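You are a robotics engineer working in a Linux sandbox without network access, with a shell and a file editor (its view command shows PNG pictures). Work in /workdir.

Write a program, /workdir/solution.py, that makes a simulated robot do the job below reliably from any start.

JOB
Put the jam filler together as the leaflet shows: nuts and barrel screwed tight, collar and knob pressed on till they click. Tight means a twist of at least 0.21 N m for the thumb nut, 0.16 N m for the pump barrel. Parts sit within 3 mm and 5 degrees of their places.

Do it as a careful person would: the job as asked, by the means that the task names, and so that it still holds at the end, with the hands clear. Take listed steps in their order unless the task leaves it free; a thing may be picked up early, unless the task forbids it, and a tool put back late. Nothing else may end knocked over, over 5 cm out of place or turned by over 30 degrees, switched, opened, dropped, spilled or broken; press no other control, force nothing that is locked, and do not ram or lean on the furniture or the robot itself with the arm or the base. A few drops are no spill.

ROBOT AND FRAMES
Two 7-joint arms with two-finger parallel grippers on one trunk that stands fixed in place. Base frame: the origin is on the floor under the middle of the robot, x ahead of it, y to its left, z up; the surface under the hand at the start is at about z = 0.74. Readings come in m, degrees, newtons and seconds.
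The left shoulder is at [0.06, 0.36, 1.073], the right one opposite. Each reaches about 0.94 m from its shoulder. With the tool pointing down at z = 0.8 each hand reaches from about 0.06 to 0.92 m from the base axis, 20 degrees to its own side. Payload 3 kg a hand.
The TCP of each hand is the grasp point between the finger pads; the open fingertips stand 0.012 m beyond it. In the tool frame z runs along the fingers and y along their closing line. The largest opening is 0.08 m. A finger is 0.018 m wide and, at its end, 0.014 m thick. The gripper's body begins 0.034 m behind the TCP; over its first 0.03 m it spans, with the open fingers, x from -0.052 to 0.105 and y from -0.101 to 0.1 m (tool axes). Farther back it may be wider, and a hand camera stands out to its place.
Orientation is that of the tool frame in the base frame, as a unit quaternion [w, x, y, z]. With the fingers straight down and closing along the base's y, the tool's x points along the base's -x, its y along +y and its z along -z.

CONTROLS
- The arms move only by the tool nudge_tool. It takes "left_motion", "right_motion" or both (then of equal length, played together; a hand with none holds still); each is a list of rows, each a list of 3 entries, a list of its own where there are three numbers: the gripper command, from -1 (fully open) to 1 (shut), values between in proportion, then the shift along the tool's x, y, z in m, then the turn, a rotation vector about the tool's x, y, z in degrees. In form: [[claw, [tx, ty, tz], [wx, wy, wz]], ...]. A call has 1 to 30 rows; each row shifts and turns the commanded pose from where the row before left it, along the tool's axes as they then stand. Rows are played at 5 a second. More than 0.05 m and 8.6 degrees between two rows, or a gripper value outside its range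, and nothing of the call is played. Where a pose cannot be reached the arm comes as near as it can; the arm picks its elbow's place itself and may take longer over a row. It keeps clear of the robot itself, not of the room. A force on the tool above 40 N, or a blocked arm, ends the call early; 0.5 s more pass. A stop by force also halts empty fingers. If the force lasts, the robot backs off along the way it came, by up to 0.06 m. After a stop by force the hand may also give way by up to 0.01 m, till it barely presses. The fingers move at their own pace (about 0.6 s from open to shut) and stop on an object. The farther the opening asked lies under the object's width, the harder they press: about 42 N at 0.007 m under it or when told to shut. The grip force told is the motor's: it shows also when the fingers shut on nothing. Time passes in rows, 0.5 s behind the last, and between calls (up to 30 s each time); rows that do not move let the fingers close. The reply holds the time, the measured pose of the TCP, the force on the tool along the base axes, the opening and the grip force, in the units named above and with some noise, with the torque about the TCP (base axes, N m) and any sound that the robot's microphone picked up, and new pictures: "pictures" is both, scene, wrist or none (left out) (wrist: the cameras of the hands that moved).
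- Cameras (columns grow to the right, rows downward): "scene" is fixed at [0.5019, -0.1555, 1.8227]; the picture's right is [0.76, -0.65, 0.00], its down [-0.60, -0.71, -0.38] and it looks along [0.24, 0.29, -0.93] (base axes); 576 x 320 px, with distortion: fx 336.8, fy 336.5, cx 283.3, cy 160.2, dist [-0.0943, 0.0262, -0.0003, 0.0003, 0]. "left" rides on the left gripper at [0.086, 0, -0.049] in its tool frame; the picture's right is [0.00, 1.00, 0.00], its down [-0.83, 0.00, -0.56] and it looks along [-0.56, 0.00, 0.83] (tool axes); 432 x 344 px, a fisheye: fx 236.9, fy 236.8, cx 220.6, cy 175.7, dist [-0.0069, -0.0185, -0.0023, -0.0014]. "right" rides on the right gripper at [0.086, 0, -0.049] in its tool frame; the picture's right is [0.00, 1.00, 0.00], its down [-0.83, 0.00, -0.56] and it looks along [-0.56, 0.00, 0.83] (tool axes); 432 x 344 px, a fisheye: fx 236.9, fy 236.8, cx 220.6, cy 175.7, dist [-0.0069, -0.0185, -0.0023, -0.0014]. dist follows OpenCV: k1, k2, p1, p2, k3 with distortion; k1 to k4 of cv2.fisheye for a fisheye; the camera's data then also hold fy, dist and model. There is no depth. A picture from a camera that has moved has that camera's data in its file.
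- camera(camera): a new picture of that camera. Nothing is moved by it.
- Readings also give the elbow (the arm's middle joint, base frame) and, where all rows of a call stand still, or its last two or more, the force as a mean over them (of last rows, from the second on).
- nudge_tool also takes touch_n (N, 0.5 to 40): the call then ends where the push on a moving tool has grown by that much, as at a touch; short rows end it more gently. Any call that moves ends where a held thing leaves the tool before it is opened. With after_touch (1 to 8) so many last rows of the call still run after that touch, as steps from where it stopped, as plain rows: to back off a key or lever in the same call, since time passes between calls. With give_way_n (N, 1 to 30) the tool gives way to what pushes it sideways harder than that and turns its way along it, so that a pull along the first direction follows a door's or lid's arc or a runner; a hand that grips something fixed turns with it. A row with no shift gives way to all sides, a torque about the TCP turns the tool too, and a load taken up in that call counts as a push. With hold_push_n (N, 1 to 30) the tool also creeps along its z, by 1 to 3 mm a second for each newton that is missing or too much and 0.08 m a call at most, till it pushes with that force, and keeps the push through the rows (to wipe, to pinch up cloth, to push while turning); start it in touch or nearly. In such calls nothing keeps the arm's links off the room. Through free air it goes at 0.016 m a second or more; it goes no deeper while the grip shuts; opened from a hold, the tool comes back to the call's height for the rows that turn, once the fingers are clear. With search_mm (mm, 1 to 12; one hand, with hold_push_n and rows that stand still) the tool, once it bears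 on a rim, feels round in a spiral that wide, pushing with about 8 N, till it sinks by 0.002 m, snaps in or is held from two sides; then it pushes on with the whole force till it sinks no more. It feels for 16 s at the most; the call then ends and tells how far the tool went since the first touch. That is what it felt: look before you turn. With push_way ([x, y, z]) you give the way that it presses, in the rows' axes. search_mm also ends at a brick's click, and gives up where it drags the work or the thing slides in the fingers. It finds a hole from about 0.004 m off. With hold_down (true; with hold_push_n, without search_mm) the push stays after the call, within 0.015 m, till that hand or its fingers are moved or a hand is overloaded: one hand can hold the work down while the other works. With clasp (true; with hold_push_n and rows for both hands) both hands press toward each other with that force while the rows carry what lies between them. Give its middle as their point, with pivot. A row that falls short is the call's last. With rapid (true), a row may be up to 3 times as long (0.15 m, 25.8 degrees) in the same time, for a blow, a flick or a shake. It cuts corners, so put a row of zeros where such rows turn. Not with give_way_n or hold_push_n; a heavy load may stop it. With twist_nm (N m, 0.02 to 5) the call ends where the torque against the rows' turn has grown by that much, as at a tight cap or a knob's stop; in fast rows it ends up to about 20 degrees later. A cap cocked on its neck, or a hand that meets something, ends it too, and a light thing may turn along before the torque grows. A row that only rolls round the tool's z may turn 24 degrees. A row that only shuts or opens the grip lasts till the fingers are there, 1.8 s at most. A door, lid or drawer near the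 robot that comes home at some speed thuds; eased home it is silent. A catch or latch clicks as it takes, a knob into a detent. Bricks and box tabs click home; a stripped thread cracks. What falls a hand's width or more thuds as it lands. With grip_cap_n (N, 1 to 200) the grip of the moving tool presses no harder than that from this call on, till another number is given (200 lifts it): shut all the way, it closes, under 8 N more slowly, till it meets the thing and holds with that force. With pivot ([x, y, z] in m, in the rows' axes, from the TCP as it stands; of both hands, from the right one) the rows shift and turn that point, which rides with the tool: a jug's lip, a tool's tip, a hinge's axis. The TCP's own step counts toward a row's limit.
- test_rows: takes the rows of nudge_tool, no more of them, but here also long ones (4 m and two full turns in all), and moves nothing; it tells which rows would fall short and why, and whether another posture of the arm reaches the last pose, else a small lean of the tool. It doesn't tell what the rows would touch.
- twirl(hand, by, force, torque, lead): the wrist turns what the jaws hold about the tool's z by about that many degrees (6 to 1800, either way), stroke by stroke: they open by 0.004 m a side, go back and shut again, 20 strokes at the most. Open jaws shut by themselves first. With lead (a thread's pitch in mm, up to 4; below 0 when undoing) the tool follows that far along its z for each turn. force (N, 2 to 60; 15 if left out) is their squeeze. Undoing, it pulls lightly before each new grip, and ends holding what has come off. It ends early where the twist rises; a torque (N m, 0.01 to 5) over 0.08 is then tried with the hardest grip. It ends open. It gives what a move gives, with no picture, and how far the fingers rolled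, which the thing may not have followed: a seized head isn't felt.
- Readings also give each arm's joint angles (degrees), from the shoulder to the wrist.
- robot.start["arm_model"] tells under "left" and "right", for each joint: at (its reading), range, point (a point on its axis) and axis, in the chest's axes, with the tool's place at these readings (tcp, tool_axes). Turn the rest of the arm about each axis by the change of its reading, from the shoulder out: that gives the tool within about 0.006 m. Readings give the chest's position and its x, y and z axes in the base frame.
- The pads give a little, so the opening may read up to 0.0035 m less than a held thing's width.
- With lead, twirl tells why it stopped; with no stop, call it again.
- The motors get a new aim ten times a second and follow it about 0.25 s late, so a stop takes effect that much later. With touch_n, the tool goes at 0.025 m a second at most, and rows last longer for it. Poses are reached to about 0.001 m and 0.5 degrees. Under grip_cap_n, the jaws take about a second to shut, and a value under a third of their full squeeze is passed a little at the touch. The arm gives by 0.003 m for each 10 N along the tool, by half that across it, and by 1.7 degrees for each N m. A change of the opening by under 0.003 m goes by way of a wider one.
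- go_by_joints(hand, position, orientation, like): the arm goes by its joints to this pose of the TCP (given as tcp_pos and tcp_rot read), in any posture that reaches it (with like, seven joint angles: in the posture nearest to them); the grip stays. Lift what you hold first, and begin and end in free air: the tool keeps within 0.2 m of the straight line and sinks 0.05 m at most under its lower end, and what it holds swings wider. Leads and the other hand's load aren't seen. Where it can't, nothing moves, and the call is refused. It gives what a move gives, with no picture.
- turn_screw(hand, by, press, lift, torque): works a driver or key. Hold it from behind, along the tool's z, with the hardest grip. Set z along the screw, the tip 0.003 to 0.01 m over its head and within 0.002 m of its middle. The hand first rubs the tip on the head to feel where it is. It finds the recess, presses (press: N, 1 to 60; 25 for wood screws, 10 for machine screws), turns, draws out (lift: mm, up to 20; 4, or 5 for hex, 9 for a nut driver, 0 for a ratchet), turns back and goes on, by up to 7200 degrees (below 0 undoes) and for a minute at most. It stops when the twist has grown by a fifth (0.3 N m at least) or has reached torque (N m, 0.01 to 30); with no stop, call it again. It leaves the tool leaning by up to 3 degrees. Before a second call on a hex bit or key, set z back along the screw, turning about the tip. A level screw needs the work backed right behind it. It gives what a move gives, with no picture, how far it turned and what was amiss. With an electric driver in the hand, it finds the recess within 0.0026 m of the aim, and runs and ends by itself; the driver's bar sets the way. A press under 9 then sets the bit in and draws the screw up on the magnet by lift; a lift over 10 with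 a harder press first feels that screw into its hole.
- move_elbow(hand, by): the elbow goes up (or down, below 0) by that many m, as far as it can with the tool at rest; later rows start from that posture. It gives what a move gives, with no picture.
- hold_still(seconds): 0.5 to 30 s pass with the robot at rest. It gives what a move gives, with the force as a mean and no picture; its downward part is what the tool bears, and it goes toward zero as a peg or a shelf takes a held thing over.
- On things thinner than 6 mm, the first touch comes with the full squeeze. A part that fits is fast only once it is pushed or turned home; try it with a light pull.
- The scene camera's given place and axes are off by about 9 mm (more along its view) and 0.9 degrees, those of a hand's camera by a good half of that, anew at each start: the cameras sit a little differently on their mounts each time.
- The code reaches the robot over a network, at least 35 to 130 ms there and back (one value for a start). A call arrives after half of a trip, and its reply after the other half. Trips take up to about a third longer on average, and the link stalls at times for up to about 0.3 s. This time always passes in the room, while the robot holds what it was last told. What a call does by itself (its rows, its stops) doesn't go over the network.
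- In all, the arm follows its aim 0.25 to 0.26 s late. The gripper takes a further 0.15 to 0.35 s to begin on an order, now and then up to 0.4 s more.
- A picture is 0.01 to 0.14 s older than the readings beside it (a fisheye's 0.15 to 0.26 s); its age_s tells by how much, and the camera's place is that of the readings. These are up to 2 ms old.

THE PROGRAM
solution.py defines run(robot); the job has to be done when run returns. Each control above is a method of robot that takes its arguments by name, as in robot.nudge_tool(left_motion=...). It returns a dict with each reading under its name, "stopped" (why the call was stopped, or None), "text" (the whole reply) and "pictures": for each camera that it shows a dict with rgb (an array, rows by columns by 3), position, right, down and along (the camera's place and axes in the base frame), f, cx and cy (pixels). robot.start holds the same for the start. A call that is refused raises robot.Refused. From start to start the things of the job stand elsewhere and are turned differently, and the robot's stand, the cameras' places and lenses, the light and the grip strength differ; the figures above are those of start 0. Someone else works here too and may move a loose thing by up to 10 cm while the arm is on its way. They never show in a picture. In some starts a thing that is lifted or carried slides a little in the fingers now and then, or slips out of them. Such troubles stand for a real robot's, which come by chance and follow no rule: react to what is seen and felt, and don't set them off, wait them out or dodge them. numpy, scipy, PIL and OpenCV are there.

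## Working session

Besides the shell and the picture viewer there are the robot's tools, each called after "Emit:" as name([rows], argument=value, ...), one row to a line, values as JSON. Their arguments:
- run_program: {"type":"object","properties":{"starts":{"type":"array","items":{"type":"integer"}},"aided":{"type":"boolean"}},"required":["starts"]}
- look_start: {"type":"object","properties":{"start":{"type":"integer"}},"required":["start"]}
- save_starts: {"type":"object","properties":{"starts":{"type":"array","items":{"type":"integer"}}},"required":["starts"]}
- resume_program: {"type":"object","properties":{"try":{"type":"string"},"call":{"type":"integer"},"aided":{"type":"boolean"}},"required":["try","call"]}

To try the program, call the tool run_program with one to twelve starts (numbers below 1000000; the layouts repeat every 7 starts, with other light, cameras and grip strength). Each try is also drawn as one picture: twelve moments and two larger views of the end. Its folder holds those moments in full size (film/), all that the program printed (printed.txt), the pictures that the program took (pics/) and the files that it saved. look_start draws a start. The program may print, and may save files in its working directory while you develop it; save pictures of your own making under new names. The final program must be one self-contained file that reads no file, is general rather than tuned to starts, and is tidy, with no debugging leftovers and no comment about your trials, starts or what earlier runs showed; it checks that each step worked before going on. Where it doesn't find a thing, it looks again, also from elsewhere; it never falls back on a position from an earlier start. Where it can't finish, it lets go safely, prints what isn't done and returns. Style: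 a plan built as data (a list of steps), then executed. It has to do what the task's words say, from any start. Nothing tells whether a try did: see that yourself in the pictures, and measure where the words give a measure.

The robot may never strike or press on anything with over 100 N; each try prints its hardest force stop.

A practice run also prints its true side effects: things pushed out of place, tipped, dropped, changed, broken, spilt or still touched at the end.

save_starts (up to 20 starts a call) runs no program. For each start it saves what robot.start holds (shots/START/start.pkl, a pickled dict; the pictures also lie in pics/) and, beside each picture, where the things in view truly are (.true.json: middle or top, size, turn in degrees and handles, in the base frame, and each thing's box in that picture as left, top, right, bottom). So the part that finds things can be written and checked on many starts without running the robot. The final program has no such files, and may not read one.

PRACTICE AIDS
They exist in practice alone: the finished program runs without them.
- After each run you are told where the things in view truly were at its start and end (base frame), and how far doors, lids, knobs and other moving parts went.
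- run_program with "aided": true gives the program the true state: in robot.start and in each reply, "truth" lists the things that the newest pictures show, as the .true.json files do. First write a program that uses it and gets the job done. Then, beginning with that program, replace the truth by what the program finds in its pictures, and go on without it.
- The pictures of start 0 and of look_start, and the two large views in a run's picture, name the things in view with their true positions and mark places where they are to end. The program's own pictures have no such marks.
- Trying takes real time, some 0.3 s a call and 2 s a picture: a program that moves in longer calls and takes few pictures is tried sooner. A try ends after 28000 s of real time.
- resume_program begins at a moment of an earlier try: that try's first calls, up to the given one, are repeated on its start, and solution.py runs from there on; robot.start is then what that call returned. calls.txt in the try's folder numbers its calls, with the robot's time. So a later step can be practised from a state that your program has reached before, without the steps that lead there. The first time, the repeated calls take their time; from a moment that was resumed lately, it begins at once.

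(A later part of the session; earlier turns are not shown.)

```bash
cd /workdir && cat src/e_handling.py | head -420
```

```text
# ---------------------------------------------------------------- handling things

@dataclass(frozen=True)
class Grip:
    """Where the pads' middle goes on a thing, its width there and the play of the open fingers (mm).

    At a pitch of 0 the fingers come from the thing's top, at 180 from its foot. A grip
    with an aside is on a rim: one finger goes inside, so it has to come along the axis.
    """
    point: tuple
    width: float
    play: float = 9
    spins: tuple = (0,)
    pitches: tuple = tuple(range(-140, 141, 10))
    asides: tuple = (0,)
    depth: float = 3
    rolls: tuple = (0,)

    @property
    def opening(self):
        return round(self.width + 2 * self.play)

    @cached_property
    def holds(self):
        """The tool poses, in the thing's frame, that make this grip."""
        turns = [tool_axes(spin, pitch) @ turn(UP * roll)
                 for spin, pitch, roll in product(self.spins, self.pitches, self.rolls)]
        return [frame((self.point + axes @ (0, aside, -self.depth)) * MM, axes)
                for axes, aside in product(turns, self.asides)]

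    def entry(self, pose):
        """The direction from which the fingers come to a thing at a pose."""
        return pose[:3, 2] if any(self.asides) else UP


ALL_ROUND = tuple(range(0, 360, 15))
SPINS = np.array([frame(axes=turn(UP * spin)) for spin in ALL_ROUND])
FROM_FOOT, SIDEWAYS = tuple(range(90, 271, 10)), tuple(range(50, 131, 10))
GRIPS = {
    "block": [Grip((0, 0, 19), 48, 11, spins=(0, 180), pitches=(0,)),
              Grip((0, 0, 13), 48, 11, spins=(0, 180), pitches=(160, 180, 200)),
              Grip((0, -15, 16), 31.7, 11, spins=(90,), pitches=(90,), rolls=(-90, 90))],
    "nut": [Grip((0, 0, 11), 28), Grip((0, 0, 12), 28, depth=5), Grip((0, 0, 10), 28, pitches=FROM_FOOT, depth=9)],
    "nozzle": [Grip((0, 0, 31), 18.4, 7), Grip((0, 0, 29), 18.4, 7, depth=7.5),
               Grip((0, 0, 6), 11.6, 5, pitches=SIDEWAYS, depth=7.5)],
    "barrel": [Grip((0, 0, 60), 27.8), Grip((0, 0, 35), 35.6), Grip((0, 0, 13), 27.8, pitches=FROM_FOOT)],
    "piston": [Grip((0, 0, 98), 7.9), Grip((0, 0, 14), 19.6, 7, pitches=FROM_FOOT, depth=7.5),
               *[Grip((0, 0, z), 7.9, 6, pitches=SIDEWAYS, depth=9) for z in (50, 75, 103)]],
    "collar": [Grip((0, 0, 13), 36.8), Grip((0, 0, 6), 36.8, pitches=FROM_FOOT, depth=5)],
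    "knob": [Grip((0, 0, 23), 37), Grip((0, 0, 5), 16.6, pitches=FROM_FOOT, depth=4)],
    "cage": [Grip((0, 0, 29), 27.4), Grip((0, 0, 7), 27.4, pitches=FROM_FOOT)],
    "ball": [Grip((0, 0, 9), 18, 6, depth=7.5)],
    "hopper": [Grip((0, 0, 88), 3.2, 8, pitches=(0, 10, 20, -20), asides=(-46.4, 46.4)),
               Grip((2.5, 0, 91), 5.7, 8, pitches=(30, 40), asides=(-45.2, 45.2)),
               Grip((0, 0, 10), 35.4, pitches=FROM_FOOT)],
    "lid": [Grip((0, 0, 27), 23)],
}
NEVER = -np.inf
MEETING = np.array([0.62, 0, TABLE + 0.28])
VIEWPOINTS = ((0, 0), (-80, 15), (60, 15))


def sweep(shape, poses, every=3):
    return np.vstack([apply(pose, shape.skin[::every]) for pose in poses])


def slid(pose, by):
    """The poses, 5 mm apart, that a thing passes on a straight way."""
    return [shifted(pose, by * share) for share in np.linspace(0, 1, int(length(by) / (5 * MM)) + 2)]


def spins_of(thing):
    """The turns about its own axis that leave a thing as it is."""
    return SPINS[:1] if thing.kind in ("base", "block", "board") else SPINS


def drawn_back(tool, by):
    return tool @ frame((0, 0, -by))


class Worker:
    """Both arms at work on the scene."""

    def __init__(self, robot):
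        self.arms = self.left, self.right = Arm(robot, "left"), Arm(robot, "right")
        self.scene = Scene()
        self.reserved = np.zeros((0, 3))
        self.tried = Counter()
        self.waiting = []

    def other(self, arm):
        return self.left if arm is self.right else self.right

    @property
    def clicks(self):
        """How many parts have been heard to snap on and not to pop off again."""
        return sum(arm.heard["snap"] - arm.heard["pop"] for arm in self.arms)

    # ------------------------------------------------------------ getting about

    @staticmethod
    def room(arm, pose, cloud, floor=TABLE):
        """How near a hand, its forearm and its load come to a cloud or to a height."""
        shapes = [(HAND, pose), (arm.fingers, pose)] + ([(arm.load.shape, pose @ arm.load.offset)] if arm.load else [])
        return min(arm.forearm_room(pose, cloud),
                   *[min(clearance(shape, at, cloud), lowest(shape, at) - floor) for shape, at in shapes])

    def route(self, arm, goal):
        """Poses that lead to a goal over what lies between; a load goes slowly and no higher than need be."""
        cloud = self.scene.cloud(arm.load)
        step, climb = (0.018, 0.016) if arm.load else (0.036, 0.022)
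        floor = TABLE + (0.008 if arm.load else 0.033 if apart(arm.pose, goal) < 0.08 else 0.088)
        level = [arm.pose] + arm.line(arm.pose, shifted(goal, UP * (arm.pose - goal)[2, 3]), step)
        rows = np.arange(len(level))
        slopes = climb * np.maximum(np.abs(rows[:, None] - rows) - 1, 0)
        needed = np.full(len(level), min(arm.pose[2, 3], goal[2, 3]))
        needed[[0, -1]] = arm.pose[2, 3], goal[2, 3]
        while needed.max() < 1.17:
            heights = (needed - slopes).max(1)
            across = [arm.within_reach(shifted(pose, UP * (height - pose[2, 3])), 6 * MM)
                      for pose, height in zip(level, heights)]
            blocked = np.array([self.room(arm, pose, cloud, floor) < 0.012 for pose in across])
            if not blocked.any():
                up = arm.line(arm.pose, shifted(level[0], UP * (heights[0] - level[0][2, 3])), climb)
                down = arm.line(shifted(goal, UP * (heights[-1] - goal[2, 3])), goal, climb)
                ends = [[arm.within_reach(pose, MM) for pose in leg] for leg in (up, down)]
                return ends[0] + across[1:] + ends[1]
            needed[blocked] = heights[blocked] + 0.012
        raise Setback("there is no clear way for the hand")

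    def withdraw(self, arm):
        if apart(arm.pose, arm.rest) > 0.03:
            arm.follow(self.route(arm, arm.rest))
        if arm.contorted:
            arm.straighten()

    def travel(self, arm, goal):
        self.withdraw(self.other(arm))
        if arm.contorted:
            self.withdraw(arm)
        arm.follow(self.route(arm, goal))

    def with_room(self, arm, pose):
        """The pose, raised as far as is needed to leave room round the hand."""
        cloud = self.scene.cloud(arm.load)
        while self.room(arm, pose, cloud) < 0.015:
            pose = arm.within_reach(shifted(pose, 0.01 * UP), 0.01)
        return pose

    def view(self, arm, target, distance, winding=0.0, lean=0.0):
        self.travel(arm, self.with_room(arm, arm.vantage(target, distance, winding, lean)))
        return arm.look()

    def views(self, target, distance):
        """Pictures of a place from three sides, by the nearer hand unless one is loaded."""
        arm = max(self.arms, key=lambda arm: (arm.load is not None, -length(target - arm.shoulder)))
        return [self.view(arm, target, distance, *viewpoint) for viewpoint in VIEWPOINTS]

    def locate(self, thing):
        """Looks for a lost thing, first round where it was last seen and then all along the counter."""
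        scene = self.scene
        last = ground(apply(thing.last_pose, thing.shape.middle))
        along = [np.array([scene.front + x, y, TABLE])
                 for x, y in product((0.09, 0.28), (0.62, 0.38, 0.14, -0.08, -0.3))]
        best = 0.0, None
        for target in [last] + sorted(along, key=lambda target: length(target - last)):
            pictures = self.views(target, 0.27)
            trace("LOST", thing.name, pictures[0].number, target, [(t['centre'], t['yaw'], t['tilt']) for t in DEV['truth'] if KIND.get(t['name']) == thing.kind])  #DEV
            scene.refresh(pictures)
            if thing.kind not in RESTS:
                if scene.find(thing, pictures):
                    return
                continue
            for place in scene.suspects(thing, pictures, target):
                close = self.views(place, 0.15 + thing.shape.radius)
                best = max([best] + scene.hunt(thing, close, place, 0.035), key=first)
                trace("CLOSE", thing.name, close[0].number, place, best[0])  #DEV
                if best[0] > 0.75:
                    break
            if best[0] > 0.75:
                break
        merit, pose = best
        if merit < 0.48:
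            raise Setback(f"the {thing.name} is nowhere to be seen")
        if thing.kind != "block":
            pose = frame(pose[:3, 3], attitude(bearing(pose[:3, 2]) + 90, tilt_of(pose)))
        log("LOCATED", thing, pose, merit, pictures[0])  #DEV
        thing.found(pose, merit)

    # ------------------------------------------------------------ choosing a hold

    @staticmethod
    def ease(arm, tool, widths, clouds=None, leeway=0.0, entry=UP):
        """How much room and reach a hand has on coming down to a pose; NEVER if too little.

        The clouds are the things around and the thing itself; without them only the counter counts.
        """
        lean, askew = 180 - tilt_of(tool), abs(tool[2, 1])
        if lean > 52 + 4 * leeway / MM or askew > 0.25:
            return NEVER
        winding, slack = arm.winding(tool), min(arm.slack(tool), arm.slack(shifted(tool, 0.04 * entry)))
        if not -180 < winding < 95 or slack < 4 * MM - leeway:
            return NEVER
        if clouds and arm.forearm_room(tool, clouds[0]) < -leeway:
            return NEVER
        shut, wide = (fingers(round(width)) for width in widths)
        body, tips = lowest(HAND, tool) - TABLE, lowest(wide, tool) - TABLE
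        for out, rise in ((0, 0), (0.015, 0), (0.03, 0), (0.045, 0.005), (0.045, 0.035)):
            pose = shifted(tool, out * entry + rise * UP)
            if clouds:
                body = min(body, *[clearance(HAND, pose, cloud) for cloud in clouds])
                shapes = (wide,) if out else (wide, shut)
                tips = min(tips, *[clearance(shape, pose, clouds[0], 5 * MM) for shape in shapes])
            if body < 4 * MM - leeway or tips < 0.7 * MM - leeway:
                return NEVER
        room = (min(body, 0.015) + min(tips, 0.004) + min(slack, 0.012) / 2) / MM
        return room - 0.1 * lean - 10 * askew - 0.015 * abs(winding)

    def easiest(self, arm, thing, pose, hold, widths, cloud, leeway=0.0, entry=UP):
        """The ease and pose of the best way to have this hold on a thing at a pose."""
        clouds = cloud, apply(pose, thing.shape.skin)
        hopes = [(self.ease(arm, tool, widths, None, leeway, entry), tool) for tool in pose @ spins_of(thing) @ hold]
        best = NEVER, None
        for hope, tool in sorted(hopes, key=first, reverse=True):
            if hope > best[0] + 0.3:
                best = max(best, (self.ease(arm, tool, widths, clouds, leeway, entry), tool), key=first)
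        return best

    def ways(self, thing, pose, grips, ignored=(), among=None):
        """The ease and tool pose of every arm, grip and hold that works on a thing at a pose."""
        cloud = self.scene.cloud(thing, *ignored)
        cloud = cloud[within(cloud, pose[None, :3, 3], 0.3)]
        found = {(arm, grip, index): self.easiest(arm, thing, pose, hold, (grip.width, grip.opening), cloud,
                                                  entry=grip.entry(pose))
                 for arm in self.arms for grip in grips for index, hold in enumerate(grip.holds)
                 if among is None or (arm, grip, index) in among}
        return {key: way for key, way in found.items() if way[0] > NEVER}

    def holds(self, thing, start, goal, grips, ignored=()):
        """The joint ease, and the first tool pose, of every arm, grip and hold that works at both of two poses."""
        here = self.ways(thing, start, grips, ignored)
        there = self.ways(thing, goal, grips, ignored, here)
        return {key: (here[key][0] + ease, here[key][1]) for key, (ease, _) in there.items()}

    def choose(self, thing, goal, grips, ignored=()):
        """The arm, grip and hold that serve best both where a thing is and where it is to go."""
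        holds = self.holds(thing, thing.pose, goal, grips, ignored)
        if not holds:
            return None
        key = max(holds, key=lambda key: holds[key][0] - 12 * grips.index(key[1]) - 3 * self.tried[key])
        self.tried[key] += 1
        trace("choose", thing.name, key[0].side, grips.index(key[1]), holds[key][0], round(key[0].winding(holds[key][1])), round(length(split(holds[key][1], 0)[1])))  #DEV
        return key[0], key[1], inverse(thing.pose) @ holds[key][1]

    def make_way(self, thing, goal, grips):
        """Chooses a hold, first putting small things aside if there is none without that."""
        choice = self.choose(thing, goal, grips)
        if choice is None:
            choice = self.choose(thing, goal, grips, self.scene.small())
            if choice is not None:
                self.clear_for(thing, choice[1], [pose @ choice[2] for pose in (thing.pose, goal)])
        return choice

    def tool_for(self, arm, goal):
        """The best tool pose that has the load at a goal, or None."""
        thing, width = arm.load, arm.opening / MM + 1
        ease, tool = self.easiest(arm, thing, goal, inverse(thing.offset), (width, width + 11),
                                  self.scene.cloud(thing), 2.5 * MM)
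        return tool if ease > NEVER else None

    # ------------------------------------------------------------ taking and leaving

    def check(self, thing, *pictures):
        """Measures a resting thing anew; if it has gone, the step has to start over."""
        if not any([self.scene.confirm(thing, picture) for picture in pictures]):
            thing.root.lose()
            raise Setback(f"the {thing.root.name} is not where it was")

    @staticmethod
    def shut_on(arm, thing, grip):
        arm.grip(0)
        if not max(1, grip.width - 4.5) < arm.opening / MM < grip.width + 2:
            raise Setback(f"the fingers missed the {thing.name}")

    def seize(self, arm, thing, grip, hold, entry=None):
        """Comes down over a thing, looking twice on the way, and shuts the fingers on it."""
        arm.claw, off = 1 - grip.opening * MM / 0.04, 0.045 * (grip.entry(thing.pose) if entry is None else entry)
        self.travel(arm, shifted(thing.pose @ hold, off))
        self.check(thing, arm.look())
        arm.settle(shifted(thing.pose @ hold, off), 3 * MM)
        if arm.feel(thing.pose @ hold, 4, 4 * MM) and apart(arm.pose, thing.pose @ hold) > 3.5 * MM:
            raise Setback(f"the fingers met something on their way to the {thing.name}")
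        self.check(thing, arm.look())
        arm.settle(thing.pose @ hold, 0.8 * MM, 3)
        self.shut_on(arm, thing, grip)

    @staticmethod
    def take_up(arm, thing, hold):
        """Notes that a thing now rides in the fingers, which have centred it between them."""
        error = apply(inverse(thing.pose @ hold), arm.pose[:3, 3])
        thing.last_pose = thing.pose
        thing.carrier, thing.offset = arm, frame(-error * (1, 0, 1)) @ inverse(hold)
        arm.load, thing.views, thing.fitted, thing.merit = thing, [], False, 1.0

    def pick(self, thing, arm, grip, hold):
        self.seize(arm, thing, grip, hold)
        self.take_up(arm, thing, hold)

    @staticmethod
    def keep_hold(arm):
        if not arm.holding:
            raise Setback(f"the {arm.load.name} has slipped out of the fingers")

    def deliver(self, arm, tool):
        """Carries the load to a pose and measures how it sits, for it may have slid or turned on the way."""
        self.travel(arm, arm.within_reach(shifted(tool, 0.03 * UP), 3 * MM))
        above, early = arm.pose, arm.look()
        self.keep_hold(arm)
        arm.move(arm.within_reach(tool, MM), 0.012)
        late = arm.look()
        self.keep_hold(arm)
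        self.gauge(arm, [early.carried(arm.pose @ inverse(above)), late])
        return early, late

    @staticmethod
    def gauge(arm, pictures):
        """Measures the load in the fingers. The ball cannot slide far and stay in them, so it is not searched for."""
        thing, tool = arm.load, arm.pose
        pose, quality = fit(thing.shape, thing.pose, pictures, (1, 0.3, 0.5, 0.3, 0.5, 0.4), tool)
        shifts = np.array(list(product(np.arange(-14, 14.1), [0], np.arange(-8, 22.1)))) * MM @ tool[:3, :3].T
        starts = [scan(thing.shape, spun(thing.pose, pitch, tool[:3, 3], tool[:3, 1]), pictures, shifts)
                  for pitch in (0, -8, 8, -16, 16, -26, 26) if thing.kind != "ball"]
        for start, _ in starts[:1] + sorted(starts[1:], key=second, reverse=True)[:2]:
            trial = fit(thing.shape, start, pictures, (3, 0.3, 3, 0.3, 3, 0.4), tool)
            pose, quality = trial if trial[1] > quality + 0.1 else (pose, quality)
        log("held", thing, pose, quality, pictures[-1])  #DEV
        if quality < 0.35:
            raise Setback(f"the {thing.name} is not to be seen in the fingers")
        thing.pose = pose

    @staticmethod
    def let_go(arm, play=6 * MM, way=0.04 * UP):
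        """Opens the fingers and takes them away."""
        arm.grip(arm.opening + 2 * play)
        if arm.load:
            arm.load.attach(None)
            arm.load = None
        arm.move(arm.within_reach(shifted(arm.pose, way), MM), 0.012)

    def fetch(self, thing, goal, detours=3):
        """Gets a thing into a hand that can take it to a goal; returns the arm and its pose there."""
        if thing.carrier not in self.arms:
            choice = self.make_way(thing, goal, GRIPS[thing.kind])
            if choice is not None:
                self.pick(thing, *choice)
        arm = thing.carrier
        tool = self.tool_for(arm, goal) if arm in self.arms else None
        if tool is not None:
            return arm, tool
        if not detours:
            raise Setback(f"no hand can take the {thing.name} to its place")
        if arm in self.arms:
            self.set_aside(arm)
        else:
            self.restand(thing, goal)
        return self.fetch(thing, goal, detours - 1)

    def put_down(self, thing, goal):
        """Takes a thing to another place on the counter."""
        arm, tool = self.fetch(thing, goal, 0)
        self.deliver(arm, shifted(tool, 0.022 * UP))
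        tool = shifted(tool, UP * (TABLE - lowest(thing.shape, tool @ thing.offset)))
        arm.feel(shifted(tool, -3 * MM * UP), 2, 2 * MM)
        self.keep_hold(arm)
        self.let_go(arm)
        thing.pose = shifted(goal, (thing.middle - apply(goal, thing.shape.middle)) * (1, 1, 0))

    # ------------------------------------------------------------ making room

    def places(self, thing, near, tilt, swept=(), count=8):
        """Poses on bare parts of the counter, well apart and off the swept clouds; roomy and near ones first."""
        shape, front = thing.shape, self.scene.front
        taken = np.vstack([self.scene.cloud(thing), self.reserved, *swept])
        footprint = apply(rested(shape, np.zeros(3), 0, tilt), shape.corners)[:, :2]
        radius = float(np.linalg.norm(footprint, axis=1).max())
        xs = np.arange(front + max(radius + 0.025, 0.05), 0.9, 0.01)
        ys = np.arange(COUNTER_RIGHT + max(radius, 0.04), COUNTER_LEFT - max(radius, 0.06), 0.01)
        spots = np.array(list(product(xs, ys, [TABLE])))
        room = cKDTree(taken[:, :2]).query(spots[:, :2])[0] - radius
        order = np.argsort(np.linalg.norm(spots - near, axis=1) - 6 * np.minimum(room, 0.05))
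        chosen = []
        for spot in spots[order][room[order] > 0.012]:
            if len(chosen) < count and all(length(spot - other) > 0.04 for other in chosen):
                chosen.append(spot)
        yaws = range(0, 360, 45) if tilt % 180 or thing.kind == "block" else (0,)
        return [rested(shape, spot, yaw, tilt) for spot in chosen for yaw in yaws]

    def near_front(self, y):
        return np.array([self.scene.front + 0.1, y, TABLE])

    def on_counter(self, shape, pose):
        x, y, _ = apply(pose, shape.corners).T
        return self.scene.front + 0.015 < x.min() and x.max() < self.scene.front + 0.39 and (
            COUNTER_RIGHT < y.min() and y.max() < COUNTER_LEFT)

    def set_aside(self, arm):
        """Frees a hand by putting its load down, the right way up if that can be done."""
        thing = arm.load
        goals = [thing.last_pose] if thing.kind == "block" else []
        for tilt in RESTS[thing.kind]:
            goals += self.places(thing, ground(thing.middle), tilt)
        lowered = shifted(thing.pose, UP * (TABLE - lowest(thing.shape, thing.pose)))
        goals += [shifted(lowered, (apply(goal, thing.shape.middle) - thing.middle) * (1, 1, 0)) for goal in goals]
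        for goal in goals:
            if self.tool_for(arm, goal) is not None:
                return self.put_down(thing, goal)
        raise Setback(f"there is no room to put the {thing.name} down")
```

```bash
cd /workdir && sed -n 420,625p src/e_handling.py; cat far.py; cat runs/040_start161/printed.txt; tail -40 runs/040_start161/calls.txt | cut -c1-220
```

```text
    def spot_aside(self, thing, swept):
        """A pose off a swept cloud that one hold can take a thing to: upright if possible, else as it lies."""
        arm, grips = self.right if thing.name in RACK else self.left, GRIPS[thing.kind]
        start = self.ways(thing, thing.pose, grips, self.scene.small())
        for tilt in (0, min(RESTS[thing.kind], key=lambda tilt: abs(tilt - tilt_of(thing.pose)))):
            goals = [goal for goal in self.places(thing, ground(thing.middle), tilt, [swept], 30)
                     if arm.slack(frame(ground(goal[:3, 3]) + 0.02 * UP, FINGERS_DOWN)) > 0.015]
            for goal in goals[:24]:
                if self.ways(thing, goal, grips, among=start):
                    return goal
        return None

    def put_aside(self, thing, swept):
        """Moves a small thing off a swept cloud; if two things are in each other's way, one is pushed."""
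        goal = None if thing in self.waiting else self.spot_aside(thing, swept)
        if goal is None:
            self.shove(thing)
            raise Setback(f"the {thing.name} could only be pushed aside")
        trace("aside", thing.name, thing.place, goal[:3, 3])  #DEV
        self.waiting.append(thing)
        try:
            self.put_down(thing, goal)
        finally:
            self.waiting.remove(thing)

    def clear_away(self, swept, spared=None, margin=0.012):
        """Puts aside the small things that lie in a swept cloud."""
        for thing in self.scene.small():
            if thing is not spared and clearance(thing.shape, thing.pose, swept, margin) < margin:
                self.put_aside(thing, swept)

    def clear_for(self, thing, grip, tools):
        """Puts aside what is in the way of a hand that comes down to these poses."""
        tools = [shifted(tool, rise * UP) for tool in tools for rise in (0, 0.03)]
        self.clear_away(np.vstack([sweep(shape, tools) for shape in (HAND, fingers(grip.opening))]), thing, 0.005)

    def drag(self, thing, grips, path, result):
        """Slides or rolls a thing along the counter by a handle; the path is that of a thing that follows exactly."""
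        choice = self.make_way(thing, path[-1], grips)
        if choice is None:
            raise Setback(f"the {thing.name} is out of reach")
        arm, grip, hold = choice
        self.seize(arm, thing, grip, hold)
        hold = inverse(thing.pose) @ arm.pose
        arm.play([thing.pose @ inverse(path[0]) @ pose @ hold for pose in path[1:]], touch_n=30)
        self.let_go(arm, 0.012)
        thing.pose, thing.views = result, []
        if tilt_of(result) > 5 or not self.scene.find(thing, [self.view(arm, thing.middle, 0.24)]):
            thing.lose()
            self.locate(thing)

    def shove(self, thing):
        """Draws a thing that no hand can grasp towards open space, with the shut fingertips on its top."""
        shape, cloud = thing.shape, self.scene.cloud(thing)
        skin = apply(thing.pose, shape.skin)
        top = skin[skin[:, 2] > skin[:, 2].max() - 2 * MM].mean(0)
        tools = [frame(top, tool_axes(yaw, lean)) @ frame((0, 0, -0.014))
                 for yaw, lean in product(ALL_ROUND[::2], range(-45, 46, 15))]
        starts = [(self.ease(arm, tool, (0, 0), (cloud,)), arm, tool) for arm, tool in product(self.arms, tools)]
        starts = sorted(starts, key=first, reverse=True)[:8]
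        best = NEVER, None, None, None
        for angle in ALL_ROUND:
            by = 0.05 * heading(angle)
            room = [clearance(shape, shifted(thing.pose, share * by), cloud, 0.04) for share in (0, 0.2, 0.5, 1)]
            if min(room) > min(room[0], 0) - MM and self.on_counter(shape, shifted(thing.pose, by)):
                for ease, arm, tool in starts:
                    ease += min(self.ease(arm, shifted(tool, share * by), (0, 0), (cloud,)) for share in (0.5, 1))
                    pull = 1.5 if arm.slack(frame(top, FINGERS_DOWN)) < 0.012 else 0.2
                    gain = (room[-1] - pull * by @ heading(arm.facing(top))) / MM
                    best = max(best, (ease + gain, arm, tool, by), key=first)
        merit, arm, tool, by = best
        if merit == NEVER:
            raise Setback(f"no hand can get at the {thing.name}")
        trace("shove", thing.name, arm.side, by, round(length(split(tool, 0)[1])))  #DEV
        hold, arm.claw = inverse(thing.pose) @ tool, 0.97
        self.travel(arm, shifted(tool, 0.03 * UP))
        self.check(thing, arm.look())
        arm.settle(shifted(thing.pose @ hold, 0.015 * UP), MM, 2)
        arm.feel(shifted(thing.pose @ hold, -0.012 * UP), 3)
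        arm.play(slid(arm.pose, by)[1:], hold_push_n=12, push_way=(-arm.pose[2, :3]).tolist())
        self.let_go(arm, 0)
        thing.pose = shifted(thing.pose, by)
        thing.lose()
        self.locate(thing)

    # ------------------------------------------------------------ changing the hold

    def restand(self, thing, goal):
        """Puts a thing where, and the way up that, a hand can take it on to its goal; or at least in the open."""
        upright, *others = RESTS[thing.kind]
        others = [tilt for tilt in others if tilt < tilt_of(thing.pose) + 10]
        spot = self.stopover(thing, goal, upright)
        if spot is None and abs(tilt_of(thing.pose) - upright) > 30:
            spot = self.turn_over(thing, upright)
        for then, tilt in [*product([goal], others), *product([None], [upright] + others)]:
            if spot is None:
                spot = self.stopover(thing, then, tilt)
        if spot is None:
            self.shove(thing)
        else:
            self.put_down(thing, spot)

    def stopover(self, thing, goal, tilt):
        """A pose on the counter that one hold can bring a thing to and another take it on from, or None."""
        grips = GRIPS[thing.kind]
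        start = self.ways(thing, thing.pose, grips, self.scene.small()).keys()
        end = start if goal is None else self.ways(thing, goal, grips).keys()
        best, choice = NEVER, None
        for pose in self.places(thing, self.near_front(0), tilt, count=4 if tilt else 12) + self.places(
                thing, self.near_front(0.4), tilt, count=1 if tilt else 3):
            there = self.ways(thing, pose, grips, among=start | end)
            merit = sum(max((there[key][0] for key in side & there.keys()), default=NEVER) for side in (start, end))
            if merit > best:
                best, choice = merit, pose
        trace("stopover", thing.name, tilt, choice is not None and choice[:3, 3], best)  #DEV
        return choice

    def meeting(self, giver, given, taken):
        """The merit and pose of a thing between the hands, with these holds on it, that suit the wrists best."""
        across = unit(given[:3, 2] - taken[:3, 2])
        side = unit(cross(across, given[:3, 1]))
        axes = turn(UP * 90 * (1 + giver.outward)) @ np.array([side, across, cross(side, across)])
        best = NEVER, None
        for roll in ALL_ROUND:
            pose = frame(axes=turn((0, roll, 0)) @ axes)
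            pose = shifted(pose, MEETING - apply(pose, (given + taken)[:3, 3] / 2))
            tools = (giver, pose @ given), (self.other(giver), pose @ taken)
            if all(tool[2, 2] < 0.02 and abs(tool[0, 2]) < 0.3 and -170 < arm.winding(tool) < 130
                   for arm, tool in tools):
                strain = sum(tool[2, 2] + 0.01 * abs(arm.winding(tool)) for arm, tool in tools)
                best = max(best, (-strain, pose), key=first)
        return best

    def takeover(self, giver, given, width, offers):
        """The best of the other hand's offers to take a thing that is so held: merit, grip, hold, meeting."""
        steps = (0, 0.015, 0.03, 0.06)
        leaving = [drawn_back(given, by) for by in steps]
        cloud = np.vstack([sweep(HAND, leaving, 2), sweep(fingers(round(width)), [given], 1),
                           sweep(fingers(round(width) + 12), leaving, 1)])
        best = NEVER, None, None, None
        for (arm, grip, index), spin in product(offers, (0, 90, 180, 270)):
            if arm is not giver:
                taken = frame(axes=turn(UP * (bearing(given[:3, 1]) + spin))) @ grip.holds[index]
                coming = [drawn_back(taken, by) for by in steps]
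                tips = min(clearance(fingers(round(grip.width)), taken, cloud),
                           *[clearance(fingers(grip.opening), tool, cloud) for tool in coming])
                body = min(clearance(HAND, tool, cloud) for tool in coming) if tips > 2 * MM else 0
                if body > 6 * MM:
                    comfort, pose = self.meeting(giver, given, taken)
                    merit = (min(tips, 0.006) + body / 2) / MM + comfort + offers[arm, grip, index][0] / 2
                    best = max(best, (merit, grip, taken, pose), key=first)
        return best

    def turn_over(self, thing, tilt):
        """Passes a thing from hand to hand so that it can be put down at a tilt; returns where, or None."""
        grips = GRIPS[thing.kind]
        spots, offers = {}, {}
        for arm in self.arms:
            for spot in self.places(thing, self.near_front(0.1 * arm.outward), tilt):
                found = {key: way for key, way in self.ways(thing, spot, grips).items() if key[0] is arm}
                if len(found) >= 3:
                    spots[arm] = spot
                    offers.update(sorted(found.items(), key=lambda item: -item[1][0])[:6])
                    break
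        picks = self.ways(thing, thing.pose, grips) or self.ways(thing, thing.pose, grips, self.scene.small())
        merits = {key: ease + self.takeover(key[0], inverse(thing.pose) @ tool, key[1].width, offers)[0]
                  for key, (ease, tool) in sorted(picks.items(), key=lambda item: -item[1][0])[:16]}
        if max(merits.values(), default=NEVER) == NEVER:
            return None
        giver, grip, _ = key = max(merits, key=merits.get)
        given = inverse(thing.pose) @ picks[key][1]
        trace("turn over", thing.name, giver.side, grips.index(grip), merits[key], round(length(split(picks[key][1], 0)[1])))  #DEV
        self.clear_for(thing, grip, [picks[key][1]])
        self.pick(thing, giver, grip, given)
        self.deliver(giver, self.takeover(giver, given, grip.width, offers)[3] @ given)
        self.hand_over(giver, *self.takeover(giver, inverse(thing.offset), grip.width, offers)[1:])
        return spots[self.other(giver)]

    def hand_over(self, giver, grip, hold, meeting):
        thing, taker = giver.load, self.other(giver)
        if meeting is None:
            raise Setback(f"the {thing.name} cannot change hands as it is held")
        self.travel(giver, meeting @ inverse(thing.offset))
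        taker.claw = 1 - grip.opening * MM / 0.04
        tool = thing.pose @ hold
        trace("meet", [(a.side, round(a.winding(t)), t[:3, 2].round(2)) for a, t in ((giver, giver.pose), (taker, tool))])  #DEV
        taker.follow(self.route(taker, drawn_back(tool, 0.14)))
        leaver = taker
        try:
            taker.move(drawn_back(tool, 0.04), 0.015)
            taker.settle(drawn_back(tool, 0.04), MM, 2)
            taker.look()  #DEV
            if taker.feel(tool, 4, 4 * MM) or apart(taker.pose, tool) > 5 * MM:
                raise Setback(f"the {taker.side} hand does not get at the {thing.name}")
            taker.settle(tool, 0.8 * MM, 3)
            self.shut_on(taker, thing, grip)
            self.take_up(taker, thing, hold)
            leaver, giver.load = giver, None
        finally:
            self.let_go(leaver, way=-0.14 * leaver.pose[:3, 2])
            self.withdraw(leaver)
from off import *
def world(block):
    W=Worker(FakeRobot(0)); s=W.scene; s.front=0.549
    s['base'].pose=flat(0.679,0.168,-66); s['board'].pose=flat(0.808,-0.161,-89)
    for n,h in RACK.items(): s[n].pose=s['board'].pose@h
    for n,p in {'cage':(0.774,0.525),'lid':(0.633,0.549),'left nut':(0.61,0.341),'right nut':(0.741,0.343),'collar':(0.598,-0.031),'knob':(0.658,-0.091)}.items(): s[n].pose=flat(*p,0)
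    s['block'].pose=flat(*block)@frame((0,0.009,0)); return W
if __name__=='__main__':
    W=world((0.964,0.542,-104)); b=W.scene['block']; a=W.left
    path=block_way(W); print('way',path[-1][:3,3]-path[0][:3,3])
    for g in SOCKET_GRIPS:
        for p,h in zip(g.pitches,g.holds):
            t=b.pose@h
            if 20<=p<=90: print(g.point,p,'lean',round(180-tilt_of(t)),'slack',round(a.slack(t)*1e3),round(a.slack(shifted(t,0.04*UP))*1e3),'wind',round(a.winding(t)),'body',round((lowest(HAND,t)-TABLE)*1e3),'tips',round((lowest(fingers(36),t)-TABLE)*1e3,1),'wrist z',round((a.wrist(t)[2]-TABLE)*1e3), W.ease(a,t,(20,36)))
block onto the studs: the block is not where it was
block onto the studs: no hand can get at the block
block onto the studs: no hand can get at the block
block onto the studs: no hand can get at the block
block onto the studs: no hand can get at the block
block onto the studs: no hand can get at the block
block onto the studs: no hand can get at the block
block onto the studs: no hand can get at the block
leaving: there is no clear way for the hand
not done: block onto the studs; left thumb nut screwed tight; right thumb nut screwed tight; left nozzle into its socket; right nozzle into its socket; pump barrel screwed tight; draw the piston within reach; piston into the barrel; collar pressed onto the barrel; knob pressed onto the rod; valve cage into the blue ring; valve ball into the cage; hopper over the cage; lid onto the hopper; look the filler over
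176 277.4 s hold_still
177 278.6 s nudge_tool
178 280.1 s nudge_tool
179 281.2 s hold_still
180 282.3 s hold_still
181 283.5 s nudge_tool
182 284.9 s nudge_tool
183 285.9 s hold_still
184 287.1 s hold_still
185 288.3 s nudge_tool
186 289.7 s nudge_tool
187 290.7 s hold_still
188 291.9 s hold_still
189 292.6 s nudge_tool
190 294.0 s nudge_tool
191 295.1 s hold_still
192 296.3 s hold_still
193 297.2 s nudge_tool
194 298.6 s nudge_tool
195 299.6 s hold_still
196 300.8 s hold_still
197 301.6 s nudge_tool
198 302.9 s nudge_tool
199 304.0 s hold_still
200 305.2 s hold_still
201 305.9 s nudge_tool
202 307.4 s nudge_tool
203 308.5 s hold_still
204 309.5 s hold_still
205 310.3 s nudge_tool
206 311.7 s nudge_tool
207 312.8 s hold_still
208 313.9 s hold_still
209 314.6 s nudge_tool
210 316.0 s nudge_tool
211 317.1 s hold_still
212 318.1 s hold_still
213 318.9 s nudge_tool
214 320.5 s nudge_tool
215 321.6 s hold_still
```

```bash
cd /workdir && cat src/c_motion.py; cat off.py; ls runs/040_start161 runs/040_start161/pics | tail -30
```

```text
# ---------------------------------------------------------------- arms

def split(pose, near):
    """A tool's axes as a yaw (the one nearest to a given yaw) and a lean off the vertical."""
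    lean = swing(-UP, pose[:3, 2])
    upright = turn(lean).T @ pose[:3, :3] @ FINGERS_DOWN
    return wrap(bearing(upright[:, 0]), near), lean


def apart(pose, other):
    return length(pose[:3, 3] - other[:3, 3])


class Arm:
    """One arm: its latest readings, its reach and the ways to move it."""

    LONGEST, WRIST_BEHIND, WRIST_ASIDE, FOREARM_RADIUS = 0.719, 0.207, 0.088, 0.048
    CAMERA_PLACE, CAMERA_SIGHT = np.array([0.086, 0, -0.049]), unit(np.array([-0.56, 0, 0.83]))

    def __init__(self, robot, side):
        self.robot, self.side = robot, side
        self.outward = 1 if side == "left" else -1
        self.shoulder = np.add(robot.start["chest position"], robot.start["arm_model"][side]["point"][0])
        self.rest = frame(self.shoulder + (0.33, 0.1 * self.outward, -0.03), FINGERS_DOWN)
        self.posture = list(robot.start[f"{side}_joint angles"])
        self.mount = np.eye(4)
        self.load = None
        self.claw = -1.0
        self.heard = Counter()
        self.read(robot.start)

    def read(self, reply):
        w, x, y, z = reply[f"{self.side}_tcp_rot"]
        self.pose = frame(reply[f"{self.side}_tcp_pos"], Rotation.from_quat([x, y, z, w]).as_matrix())
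        self.joints = reply[f"{self.side}_joint angles"]
        self.yaw = split(self.pose, self.facing(self.pose[:3, 3]) + self.outward * self.joints[-1])[0]
        self.opening = reply[f"{self.side}_grip_width"]
        self.stopped = reply["stopped"]
        self.heard.update(re.findall(r"\w+", " ".join(re.findall(r"heard: (.*)", reply["text"]))))

    @property
    def fingers(self):
        return fingers(round(max(self.opening, 0) / MM))

    @property
    def holding(self):
        return self.load is not None and self.opening > MM

    @property
    def contorted(self):
        """Whether the upper arm has swung far back or round, into a posture that leaves the shoulder little travel."""
        return self.joints[1] < -65 or abs(self.joints[0]) > 110

    def facing(self, point):
        return bearing(point - self.shoulder)

    def yaw_for(self, pose):
        """A pose's yaw as the wrist would have to wind to it."""
        return split(pose, self.facing(pose[:3, 3]) - 45 * self.outward)[0]

    def winding(self, pose):
        return self.outward * (self.yaw_for(pose) - self.facing(pose[:3, 3]))

    def wrist(self, pose):
        """Where the forearm ends when the tool is at a pose."""
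        along = pose[:3, 2]
        behind = pose[:3, 3] - self.WRIST_BEHIND * along
        aside = self.shoulder - behind - ((self.shoulder - behind) @ along) * along
        return behind + self.WRIST_ASIDE / length(aside) * aside

    def slack(self, pose):
        """How much of the arm's length is to spare at a pose."""
        return self.LONGEST - length(self.wrist(pose) - self.shoulder)

    def forearm_room(self, pose, cloud):
        """How near the forearm would come to a cloud if the arm were stretched."""
        wrist = self.wrist(pose)
        back, near = unit(self.shoulder - wrist), cloud[cloud[:, 2] > wrist[2] - 0.08] - wrist
        off = near - np.outer(np.maximum(near @ back, 0), back)
        return float(np.linalg.norm(off, axis=1).min(initial=0.1)) - self.FOREARM_RADIUS

    def within_reach(self, pose, spare=2 * MM):
        """The pose, drawn towards the shoulder if it is too far out."""
        for _ in range(4):
            pose = shifted(pose, heading(self.facing(pose[:3, 3])) * min(0.0, self.slack(pose) - spare))
        return pose

    def vantage(self, target, distance, winding=0.0, lean=0.0):
        """A pose whose camera looks at a point, with the fingers raised outwards by lean."""
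        facing = self.facing(target)
        axes = turn(-lean * heading(facing + 90)) @ tool_axes(facing + self.outward * winding)
        place = target - axes @ (distance * self.CAMERA_SIGHT + self.CAMERA_PLACE)
        return self.within_reach(frame(place, axes), 0.01)

    def line(self, start, end, step=0.04):
        """Poses from start to end that are at most one row apart."""
        yaw, lean = split(start, self.yaw)
        to_yaw, to_lean = split(end, yaw)
        if abs(to_yaw - yaw) > 15:
            to_yaw = self.yaw_for(end)
        count = int(max(apart(start, end) / step, (abs(to_yaw - yaw) + length(to_lean - lean)) / 8)) + 1
        return [frame(start[:3, 3] + share * (end - start)[:3, 3],
                      turn(lean + share * (to_lean - lean)) @ tool_axes(yaw + share * (to_yaw - yaw)))
                for share in np.arange(1, count + 1) / count]

    def call(self, control, **arguments):
        self.read(getattr(self.robot, control)(**arguments))

    def play(self, poses, **options):
        """Takes the tool through these poses; it ends early where a call is stopped."""
        steps = [inverse(before) @ after for before, after in zip([self.pose] + poses, poses)]
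        rows = [[self.claw, step[:3, 3].tolist(), turn_of(step).tolist()] for step in steps]
        for played in range(0, len(rows), 30):
            self.call("nudge_tool", **{f"{self.side}_motion": rows[played:played + 30]}, **options)
            if self.stopped:
                break

    def follow(self, poses, **options):
        """Plays poses through free air and checks that the tool arrived."""
        self.play(poses, **options)
        if not self.stopped and apart(self.pose, poses[-1]) > 0.005:
            nearest = int(np.argmin([apart(self.pose, pose) for pose in poses]))
            self.play(self.line(self.pose, poses[nearest], 0.01) + poses[nearest + 1:], **options)
        if self.stopped or apart(self.pose, poses[-1]) > 0.012:
            raise Setback(f"the {self.side} hand did not arrive ({self.stopped or 'out of reach'})")

    def move(self, pose, step=0.04, **options):
        self.follow(self.line(self.pose, pose, step), **options)

    def straighten(self):
        """Takes up the first posture again, if it can be reached, with the tool ending where it is."""
        x, y, z, w = Rotation.from_matrix(self.pose[:3, :3]).as_quat().tolist()
        with suppress(self.robot.Refused):
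            self.call("go_by_joints", hand=self.side, position=self.pose[:3, 3].tolist(),
                      orientation=[w, x, y, z], like=self.posture)

    def settle(self, pose, tolerance=0.5 * MM, tries=5):
        """Corrects what the joints' friction leaves of a move."""
        for attempt in range(tries):
            error = inverse(self.pose) @ pose
            shift, lean = error[:3, 3], turn_of(error)
            if length(shift) < tolerance and length(lean) < 0.7:
                break
            share = 0.7 if attempt else 1.0
            self.move(self.pose @ frame(share * shift, turn(share * lean * min(1, length(lean)))), 0.01)

    def feel(self, pose, force, step=1.5 * MM):
        """Moves slowly towards a pose and tells whether a touch ended the move."""
        self.play(self.line(self.pose, pose, step), touch_n=force)
        return bool(self.stopped)

    def roll(self, angle, rows, **options):
        """Turns the tool about its own axis, clockwise as seen from the wrist."""
        motion = [[self.claw, [0, 0, 0], [0, 0, angle / rows]]] * rows
        self.call("nudge_tool", **{f"{self.side}_motion": motion}, **options)

    def push(self, way, force, rows=5, **options):
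        """Presses along a direction with a steady force."""
        self.roll(0, rows, hold_push_n=force, push_way=(way @ self.pose[:3, :3]).tolist(), **options)

    def grip(self, opening):
        """Sets the fingers; at 0 they shut with all their force."""
        self.claw = float(np.clip(1 - opening / 0.04, -1, 1))
        self.play([self.pose])

    def pause(self, seconds=0.5):
        self.call("hold_still", seconds=seconds)

    def look(self):
        self.pause()
        return Picture(self.robot.camera(camera=self.side)["pictures"][self.side], self)
"""offline helpers: load program parts and old pictures"""
import glob, pickle, json, sys, time
import numpy as np, cv2
np.set_printoptions(suppress=True,precision=4,linewidth=200)
def log(*a,**k): pass
def trace(*a,**k): pass
def tell(*a,**k): pass
DEV={'truth':[]}
for f in ['a_geometry','b_vision','c_motion','d_search','e_handling','f_job']:
    try: src=open(f'/workdir/src/{f}.py').read()
    except FileNotFoundError: continue
    exec(compile(src,f'/workdir/src/{f}.py','exec'))
from geo import save, grid, pk
class FakeArm:
    def __init__(s,mount=None): s.mount=np.eye(4) if mount is None else mount
def qpose(r,h):
    q=r[h+'_tcp_rot']; return frame(r[h+'_tcp_pos'],Rotation.from_quat([q[1],q[2],q[3],q[0]]).as_matrix())
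def oldpic(run,n,arm,h='left'):
    d=pk(glob.glob(f'/workdir/runs/{run}_*/{n}.pkl')[0]); r=d['last']
    p=Picture(d['pic'],arm,[(hand_shapes(r[h+'_grip_width'])[0],qpose(r,h))]); p.raw=d['pic']['rgb']; return p
def overlay(pic,items,size=480,pad=15,others=(),whole=False):
    U=[]
    for shape,pose in items:
        for t,X,px,n in outline(shape,pose,pic,others,2): U.append(px)
    U=np.vstack(U) if U else np.array([[0,0],[432,344.]]); lo,hi=U.min(0),U.max(0)
    if whole: lo,hi=np.array([15,0]),np.array([417,344])
    m=(lo+hi)/2; half=(hi-lo).max()/2+pad; k=size/2/half
    M=np.array([[-k,0,size/2+k*m[0]],[0,-k,size/2+k*m[1]]]); im=cv2.warpAffine(pic.raw,M,(size,size),flags=cv2.INTER_CUBIC)
    for q in U@M[:,:2].T+M[:,2]: cv2.circle(im,tuple((q*16).astype(int)),10,(0,255,255),-1,cv2.LINE_AA,4)
    return im
def flat(x,y,yaw,z=0.74): return frame([x,y,z],turn(UP*yaw))
def show(p): return f"{(p[:3,3]*1e3).round(2)} yaw {bearing(p[:3,0]):.2f} lean {swing(UP,p[:3,2])[:2].round(2)}"
def truths(s):
    T={}
    for f in sorted(glob.glob(f'/workdir/shots/{s%7}/pics/*.true.json')+glob.glob(f'/workdir/shots/{s%7+7}/pics/*.true.json')):
        for t in json.load(open(f))['things']: T[(t['name'],tuple(t['centre']))]=t
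    return list(T.values())
KIND={'filler base':'base','pump block':'block','jam nozzle':'nozzle','valve cage':'cage','valve ball':'ball','jam hopper':'hopper','hopper lid':'lid','piston':'piston','thumb nut':'nut','pump barrel':'barrel','barrel collar':'collar','pump knob':'knob','draining board':'board'}
def terr(thing,T):
    c=[t for t in T if KIND.get(t['name'])==thing.kind]
    if not c or not thing.known: return None
    t=min(c,key=lambda t:length(t['centre']-thing.middle)); return (thing.middle-t['centre'])*1e3,t
class FakeRobot:
    def __init__(s,i): s.start=pk(f'/workdir/shots/{i}/start.pkl')
def rundir(run,start=None): return sorted(glob.glob(f"/workdir/runs/{int(run):03d}_start{'*' if start is None else start}"))[0]
def shot(d,n):
    """picture n of a try, with the worker as it was then"""
    s=pk(f'{d}/p{n}.pkl'); W=Worker(FakeRobot(0)); st=s['state']
    by={**W.scene.things,'left':W.left,'right':W.right,None:None}
    for k,(c,o,f) in st['things'].items():
        t=W.scene[k]; t.carrier,t.offset,t.fitted=by[c],None if o is None else np.array(o),f
    for a in W.arms:
        m,a.claw,l=st['arms'][a.side]; a.mount,a.load=np.array(m),by[l]
    W.scene.front=st['front']
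    arm=by[s['side']]; arm.pose,arm.opening=s['pose'],s['opening']
    data={**s['data'],'rgb':cv2.imdecode(s['data']['rgb'],1)}
    p=Picture(data,arm); p.raw=data['rgb']; p.truth=s['truth']; p.W=W; p.number=n
    return p
def sheet(d,ns,name='a',cols=4,lines=True,k=1.0):
    ims=[]
    for n in ns:
        p=shot(d,n); sc=p.W.scene; im=cv2.resize(np.ascontiguousarray(p.raw[::-1,::-1]),None,fx=k,fy=k,interpolation=cv2.INTER_CUBIC)
        if lines:
            for t in sc.known():
                for _,X,px,_n in outline(t.shape,t.pose,p,sc.screens(t),4):
                    for q in (np.array([431,343])-px+.5)*k-.5: cv2.circle(im,tuple((q*16).astype(int)),8,(0,255,255),-1,cv2.LINE_AA,4)
        cv2.putText(im,str(n),(4,16),0,0.6,(255,255,0),2); ims.append(im)
    save(name,grid(ims,cols))
136_left.json
136_left.png
140_left.json
140_left.png
144_left.json
144_left.png
155_left.json
155_left.png
160_left.json
160_left.png
164_left.json
164_left.png
172_left.json
172_left.png
175_left.json
175_left.png
182_left.json
182_left.png
189_left.json
189_left.png
193_left.json
193_left.png
196_left.json
196_left.png
200_left.json
200_left.png
203_left.json
203_left.png
206_left.json
206_left.png
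```

```bash
cd /workdir && python3 far.py; sed -n 1,378p src/a_geometry.py | grep -n -A22 '"block"' | head -90; grep -n "HAND =" -A14 src/a_geometry.py; grep -n "def fingers" -A12 src/a_geometry.py; grep -n "def tool_axes" -A5 src/a_geometry.py; grep -n "COUNTER_LEFT" src/*.py | head
```

```text
way [-0.1441 -0.0284  0.    ]
(-45, -39, 16) 20 lean 20 slack -64 -58 wind -29 body 17 tips 4.5 wrist z 188 -inf
(-45, -39, 16) 30 lean 30 slack -46 -38 wind -29 body -3 tips 3.7 wrist z 164 -inf
(-45, -39, 16) 40 lean 40 slack -33 -24 wind -29 body -22 tips 3.3 wrist z 138 -inf
(-45, -39, 16) 50 lean 50 slack -27 -16 wind -29 body -39 tips 3.3 wrist z 115 -inf
(-45, -39, 16) 60 lean 60 slack -24 -12 wind -29 body -55 tips 3.7 wrist z 100 -inf
(-45, -39, 16) 70 lean 70 slack -23 -11 wind -29 body -69 tips 4.5 wrist z 92 -inf
(-45, -39, 16) 80 lean 80 slack -24 -12 wind -29 body -81 tips 5.6 wrist z 84 -inf
(-45, -39, 16) 90 lean 90 slack -28 -15 wind -29 body -89 tips 5.5 wrist z 67 -inf
(45, -39, 16) 20 lean 20 slack -23 -16 wind -24 body 17 tips 4.5 wrist z 187 -inf
(45, -39, 16) 30 lean 30 slack -4 4 wind -24 body -3 tips 3.7 wrist z 161 -inf
(45, -39, 16) 40 lean 40 slack 8 18 wind -24 body -22 tips 3.3 wrist z 134 -inf
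(45, -39, 16) 50 lean 50 slack 14 25 wind -24 body -39 tips 3.3 wrist z 110 -inf
(45, -39, 16) 60 lean 60 slack 15 28 wind -24 body -55 tips 3.7 wrist z 95 -inf
(45, -39, 16) 70 lean 70 slack 15 28 wind -24 body -69 tips 4.5 wrist z 93 -inf
(45, -39, 16) 80 lean 80 slack 15 28 wind -24 body -81 tips 5.6 wrist z 91 -inf
(45, -39, 16) 90 lean 90 slack 12 26 wind -24 body -89 tips 5.5 wrist z 75 -inf
200:    "block": Shape(
201-        box(None, (-95, 95), (-24, 24), (0, 31.7)),
202-        box("faint", (-95.2, 95.2), (-24.1, 24.1), (31.75,), UP),
203-        box("faint", (-95.2, 95.2), (-24.1, 24.1), (-0.05,), -UP),
204-        box("faint", (-95.2, 95.2), (-24.1,), (0, 31.7), (0, -1, 0)),
205-        disc("blue", 20.9, 31.8, at=(-36, 0)),
206-        disc("unblue", 14.6, 31.8, at=(-36, 0)),
207-        disc("dim", 14.2, 31.8, at=(36, 0)),
208-        *[disc("dim", 4.5, z, at=(82 * s, 0)) for s in SIDES for z in (-0.2, 31.8)],
209-        *[disc("dim", 6.6, 42, at=(45 * s, 15.8), forward=True) for s in SIDES],
210-        *[lathe("steel", (9.8, 24), (9.8, 42), at=(45 * s, 15.8), forward=True) for s in SIDES]),
211-    "board": Shape(
212-        box("yellow", (-125, 125), (-95, 95), (1, 6)),
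213-        lathe(None, (13.7, 6), (13.7, 20), at=(-90, 55)),
214-        lathe(None, (9, 0), (9, 12), at=(75, -57)),
215-        *[box(None, (u - 11, u + 11), (v - 3, v + 3), (6, 23))
216-          for u in (-85, -15) for v in (-68, -12)]),
217-    "nut": Shape(
218-        lathe("dark", (13.5, 5), (14, 5.8), (14, 13.8), (13.2, 14.7)),
219-        lathe("dark", (8, 0), (8, 5)),
220-        disc("faint", 7.8, 0),
221-        *[disc("dark", 4.2, z) for z in (0, 14.7)]),
222-    "nozzle": Shape(
261:HAND = Shape(
262-    Piece(None, [(x * w, y * 101, z) for x in SIDES for y in SIDES for w, z in ((21, -34), (32, -100))]),
263-    box(None, (-52, -20), (-20, 20), (-88, -44)),
264-    lathe(None, (46, -100), (46, -250)),
265-    box(None, (72, 105), (-15, 15), (-68, -36)),
266-    Piece(None, [(x, y * 6, z + dz) for x, z in ((20, -86), (80, -58)) for y in SIDES for dz in (-6, 6)]))
267-PALM = Shape(HAND.pieces[0])
268-
269-
270-@lru_cache(maxsize=None)
271-def fingers(opening):
272-    """Both fingers in the tool frame, at an opening in whole millimetres."""
273-    half, pieces = opening / 2, []
274-    for side in SIDES:
275-        pieces.append(box(None, (-9, 9), (side * half, side * (half + 14)), (-11, 12)))
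271:def fingers(opening):
272-    """Both fingers in the tool frame, at an opening in whole millimetres."""
273-    half, pieces = opening / 2, []
274-    for side in SIDES:
275-        pieces.append(box(None, (-9, 9), (side * half, side * (half + 14)), (-11, 12)))
276-        pieces.append(Piece(None, [(x * w, side * (half + y), z) for x in SIDES for w, y, z in (
277-            (9, 7, -11), (9, 15, -11), (10.5, 4, -36), (10.5, 27, -36), (10.5, 27, -26))]))
278-    return Shape(*pieces)
279-
280-
281-class Thing:
282-    """A thing and where it is believed to be: in the room, or relative to what carries it.
283-
105:def tool_axes(yaw, tilt=0.0):
106-    """Fingers down and camera looking towards yaw, then fingers raised that way by tilt."""
107-    return turn(UP * yaw) @ turn([0, -tilt, 0]) @ FINGERS_DOWN
108-
109-
110-# ---------------------------------------------------------------- shapes
src/d_search.py:43:COUNTER_DEPTH, COUNTER_RIGHT, COUNTER_LEFT = 0.45, -0.37, 0.75
src/d_search.py:274:        ys = np.arange(COUNTER_RIGHT, COUNTER_LEFT, 0.01)
src/e_handling.py:389:        ys = np.arange(COUNTER_RIGHT + max(radius, 0.04), COUNTER_LEFT - max(radius, 0.06), 0.01)
src/e_handling.py:406:            COUNTER_RIGHT < y.min() and y.max() < COUNTER_LEFT)
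```

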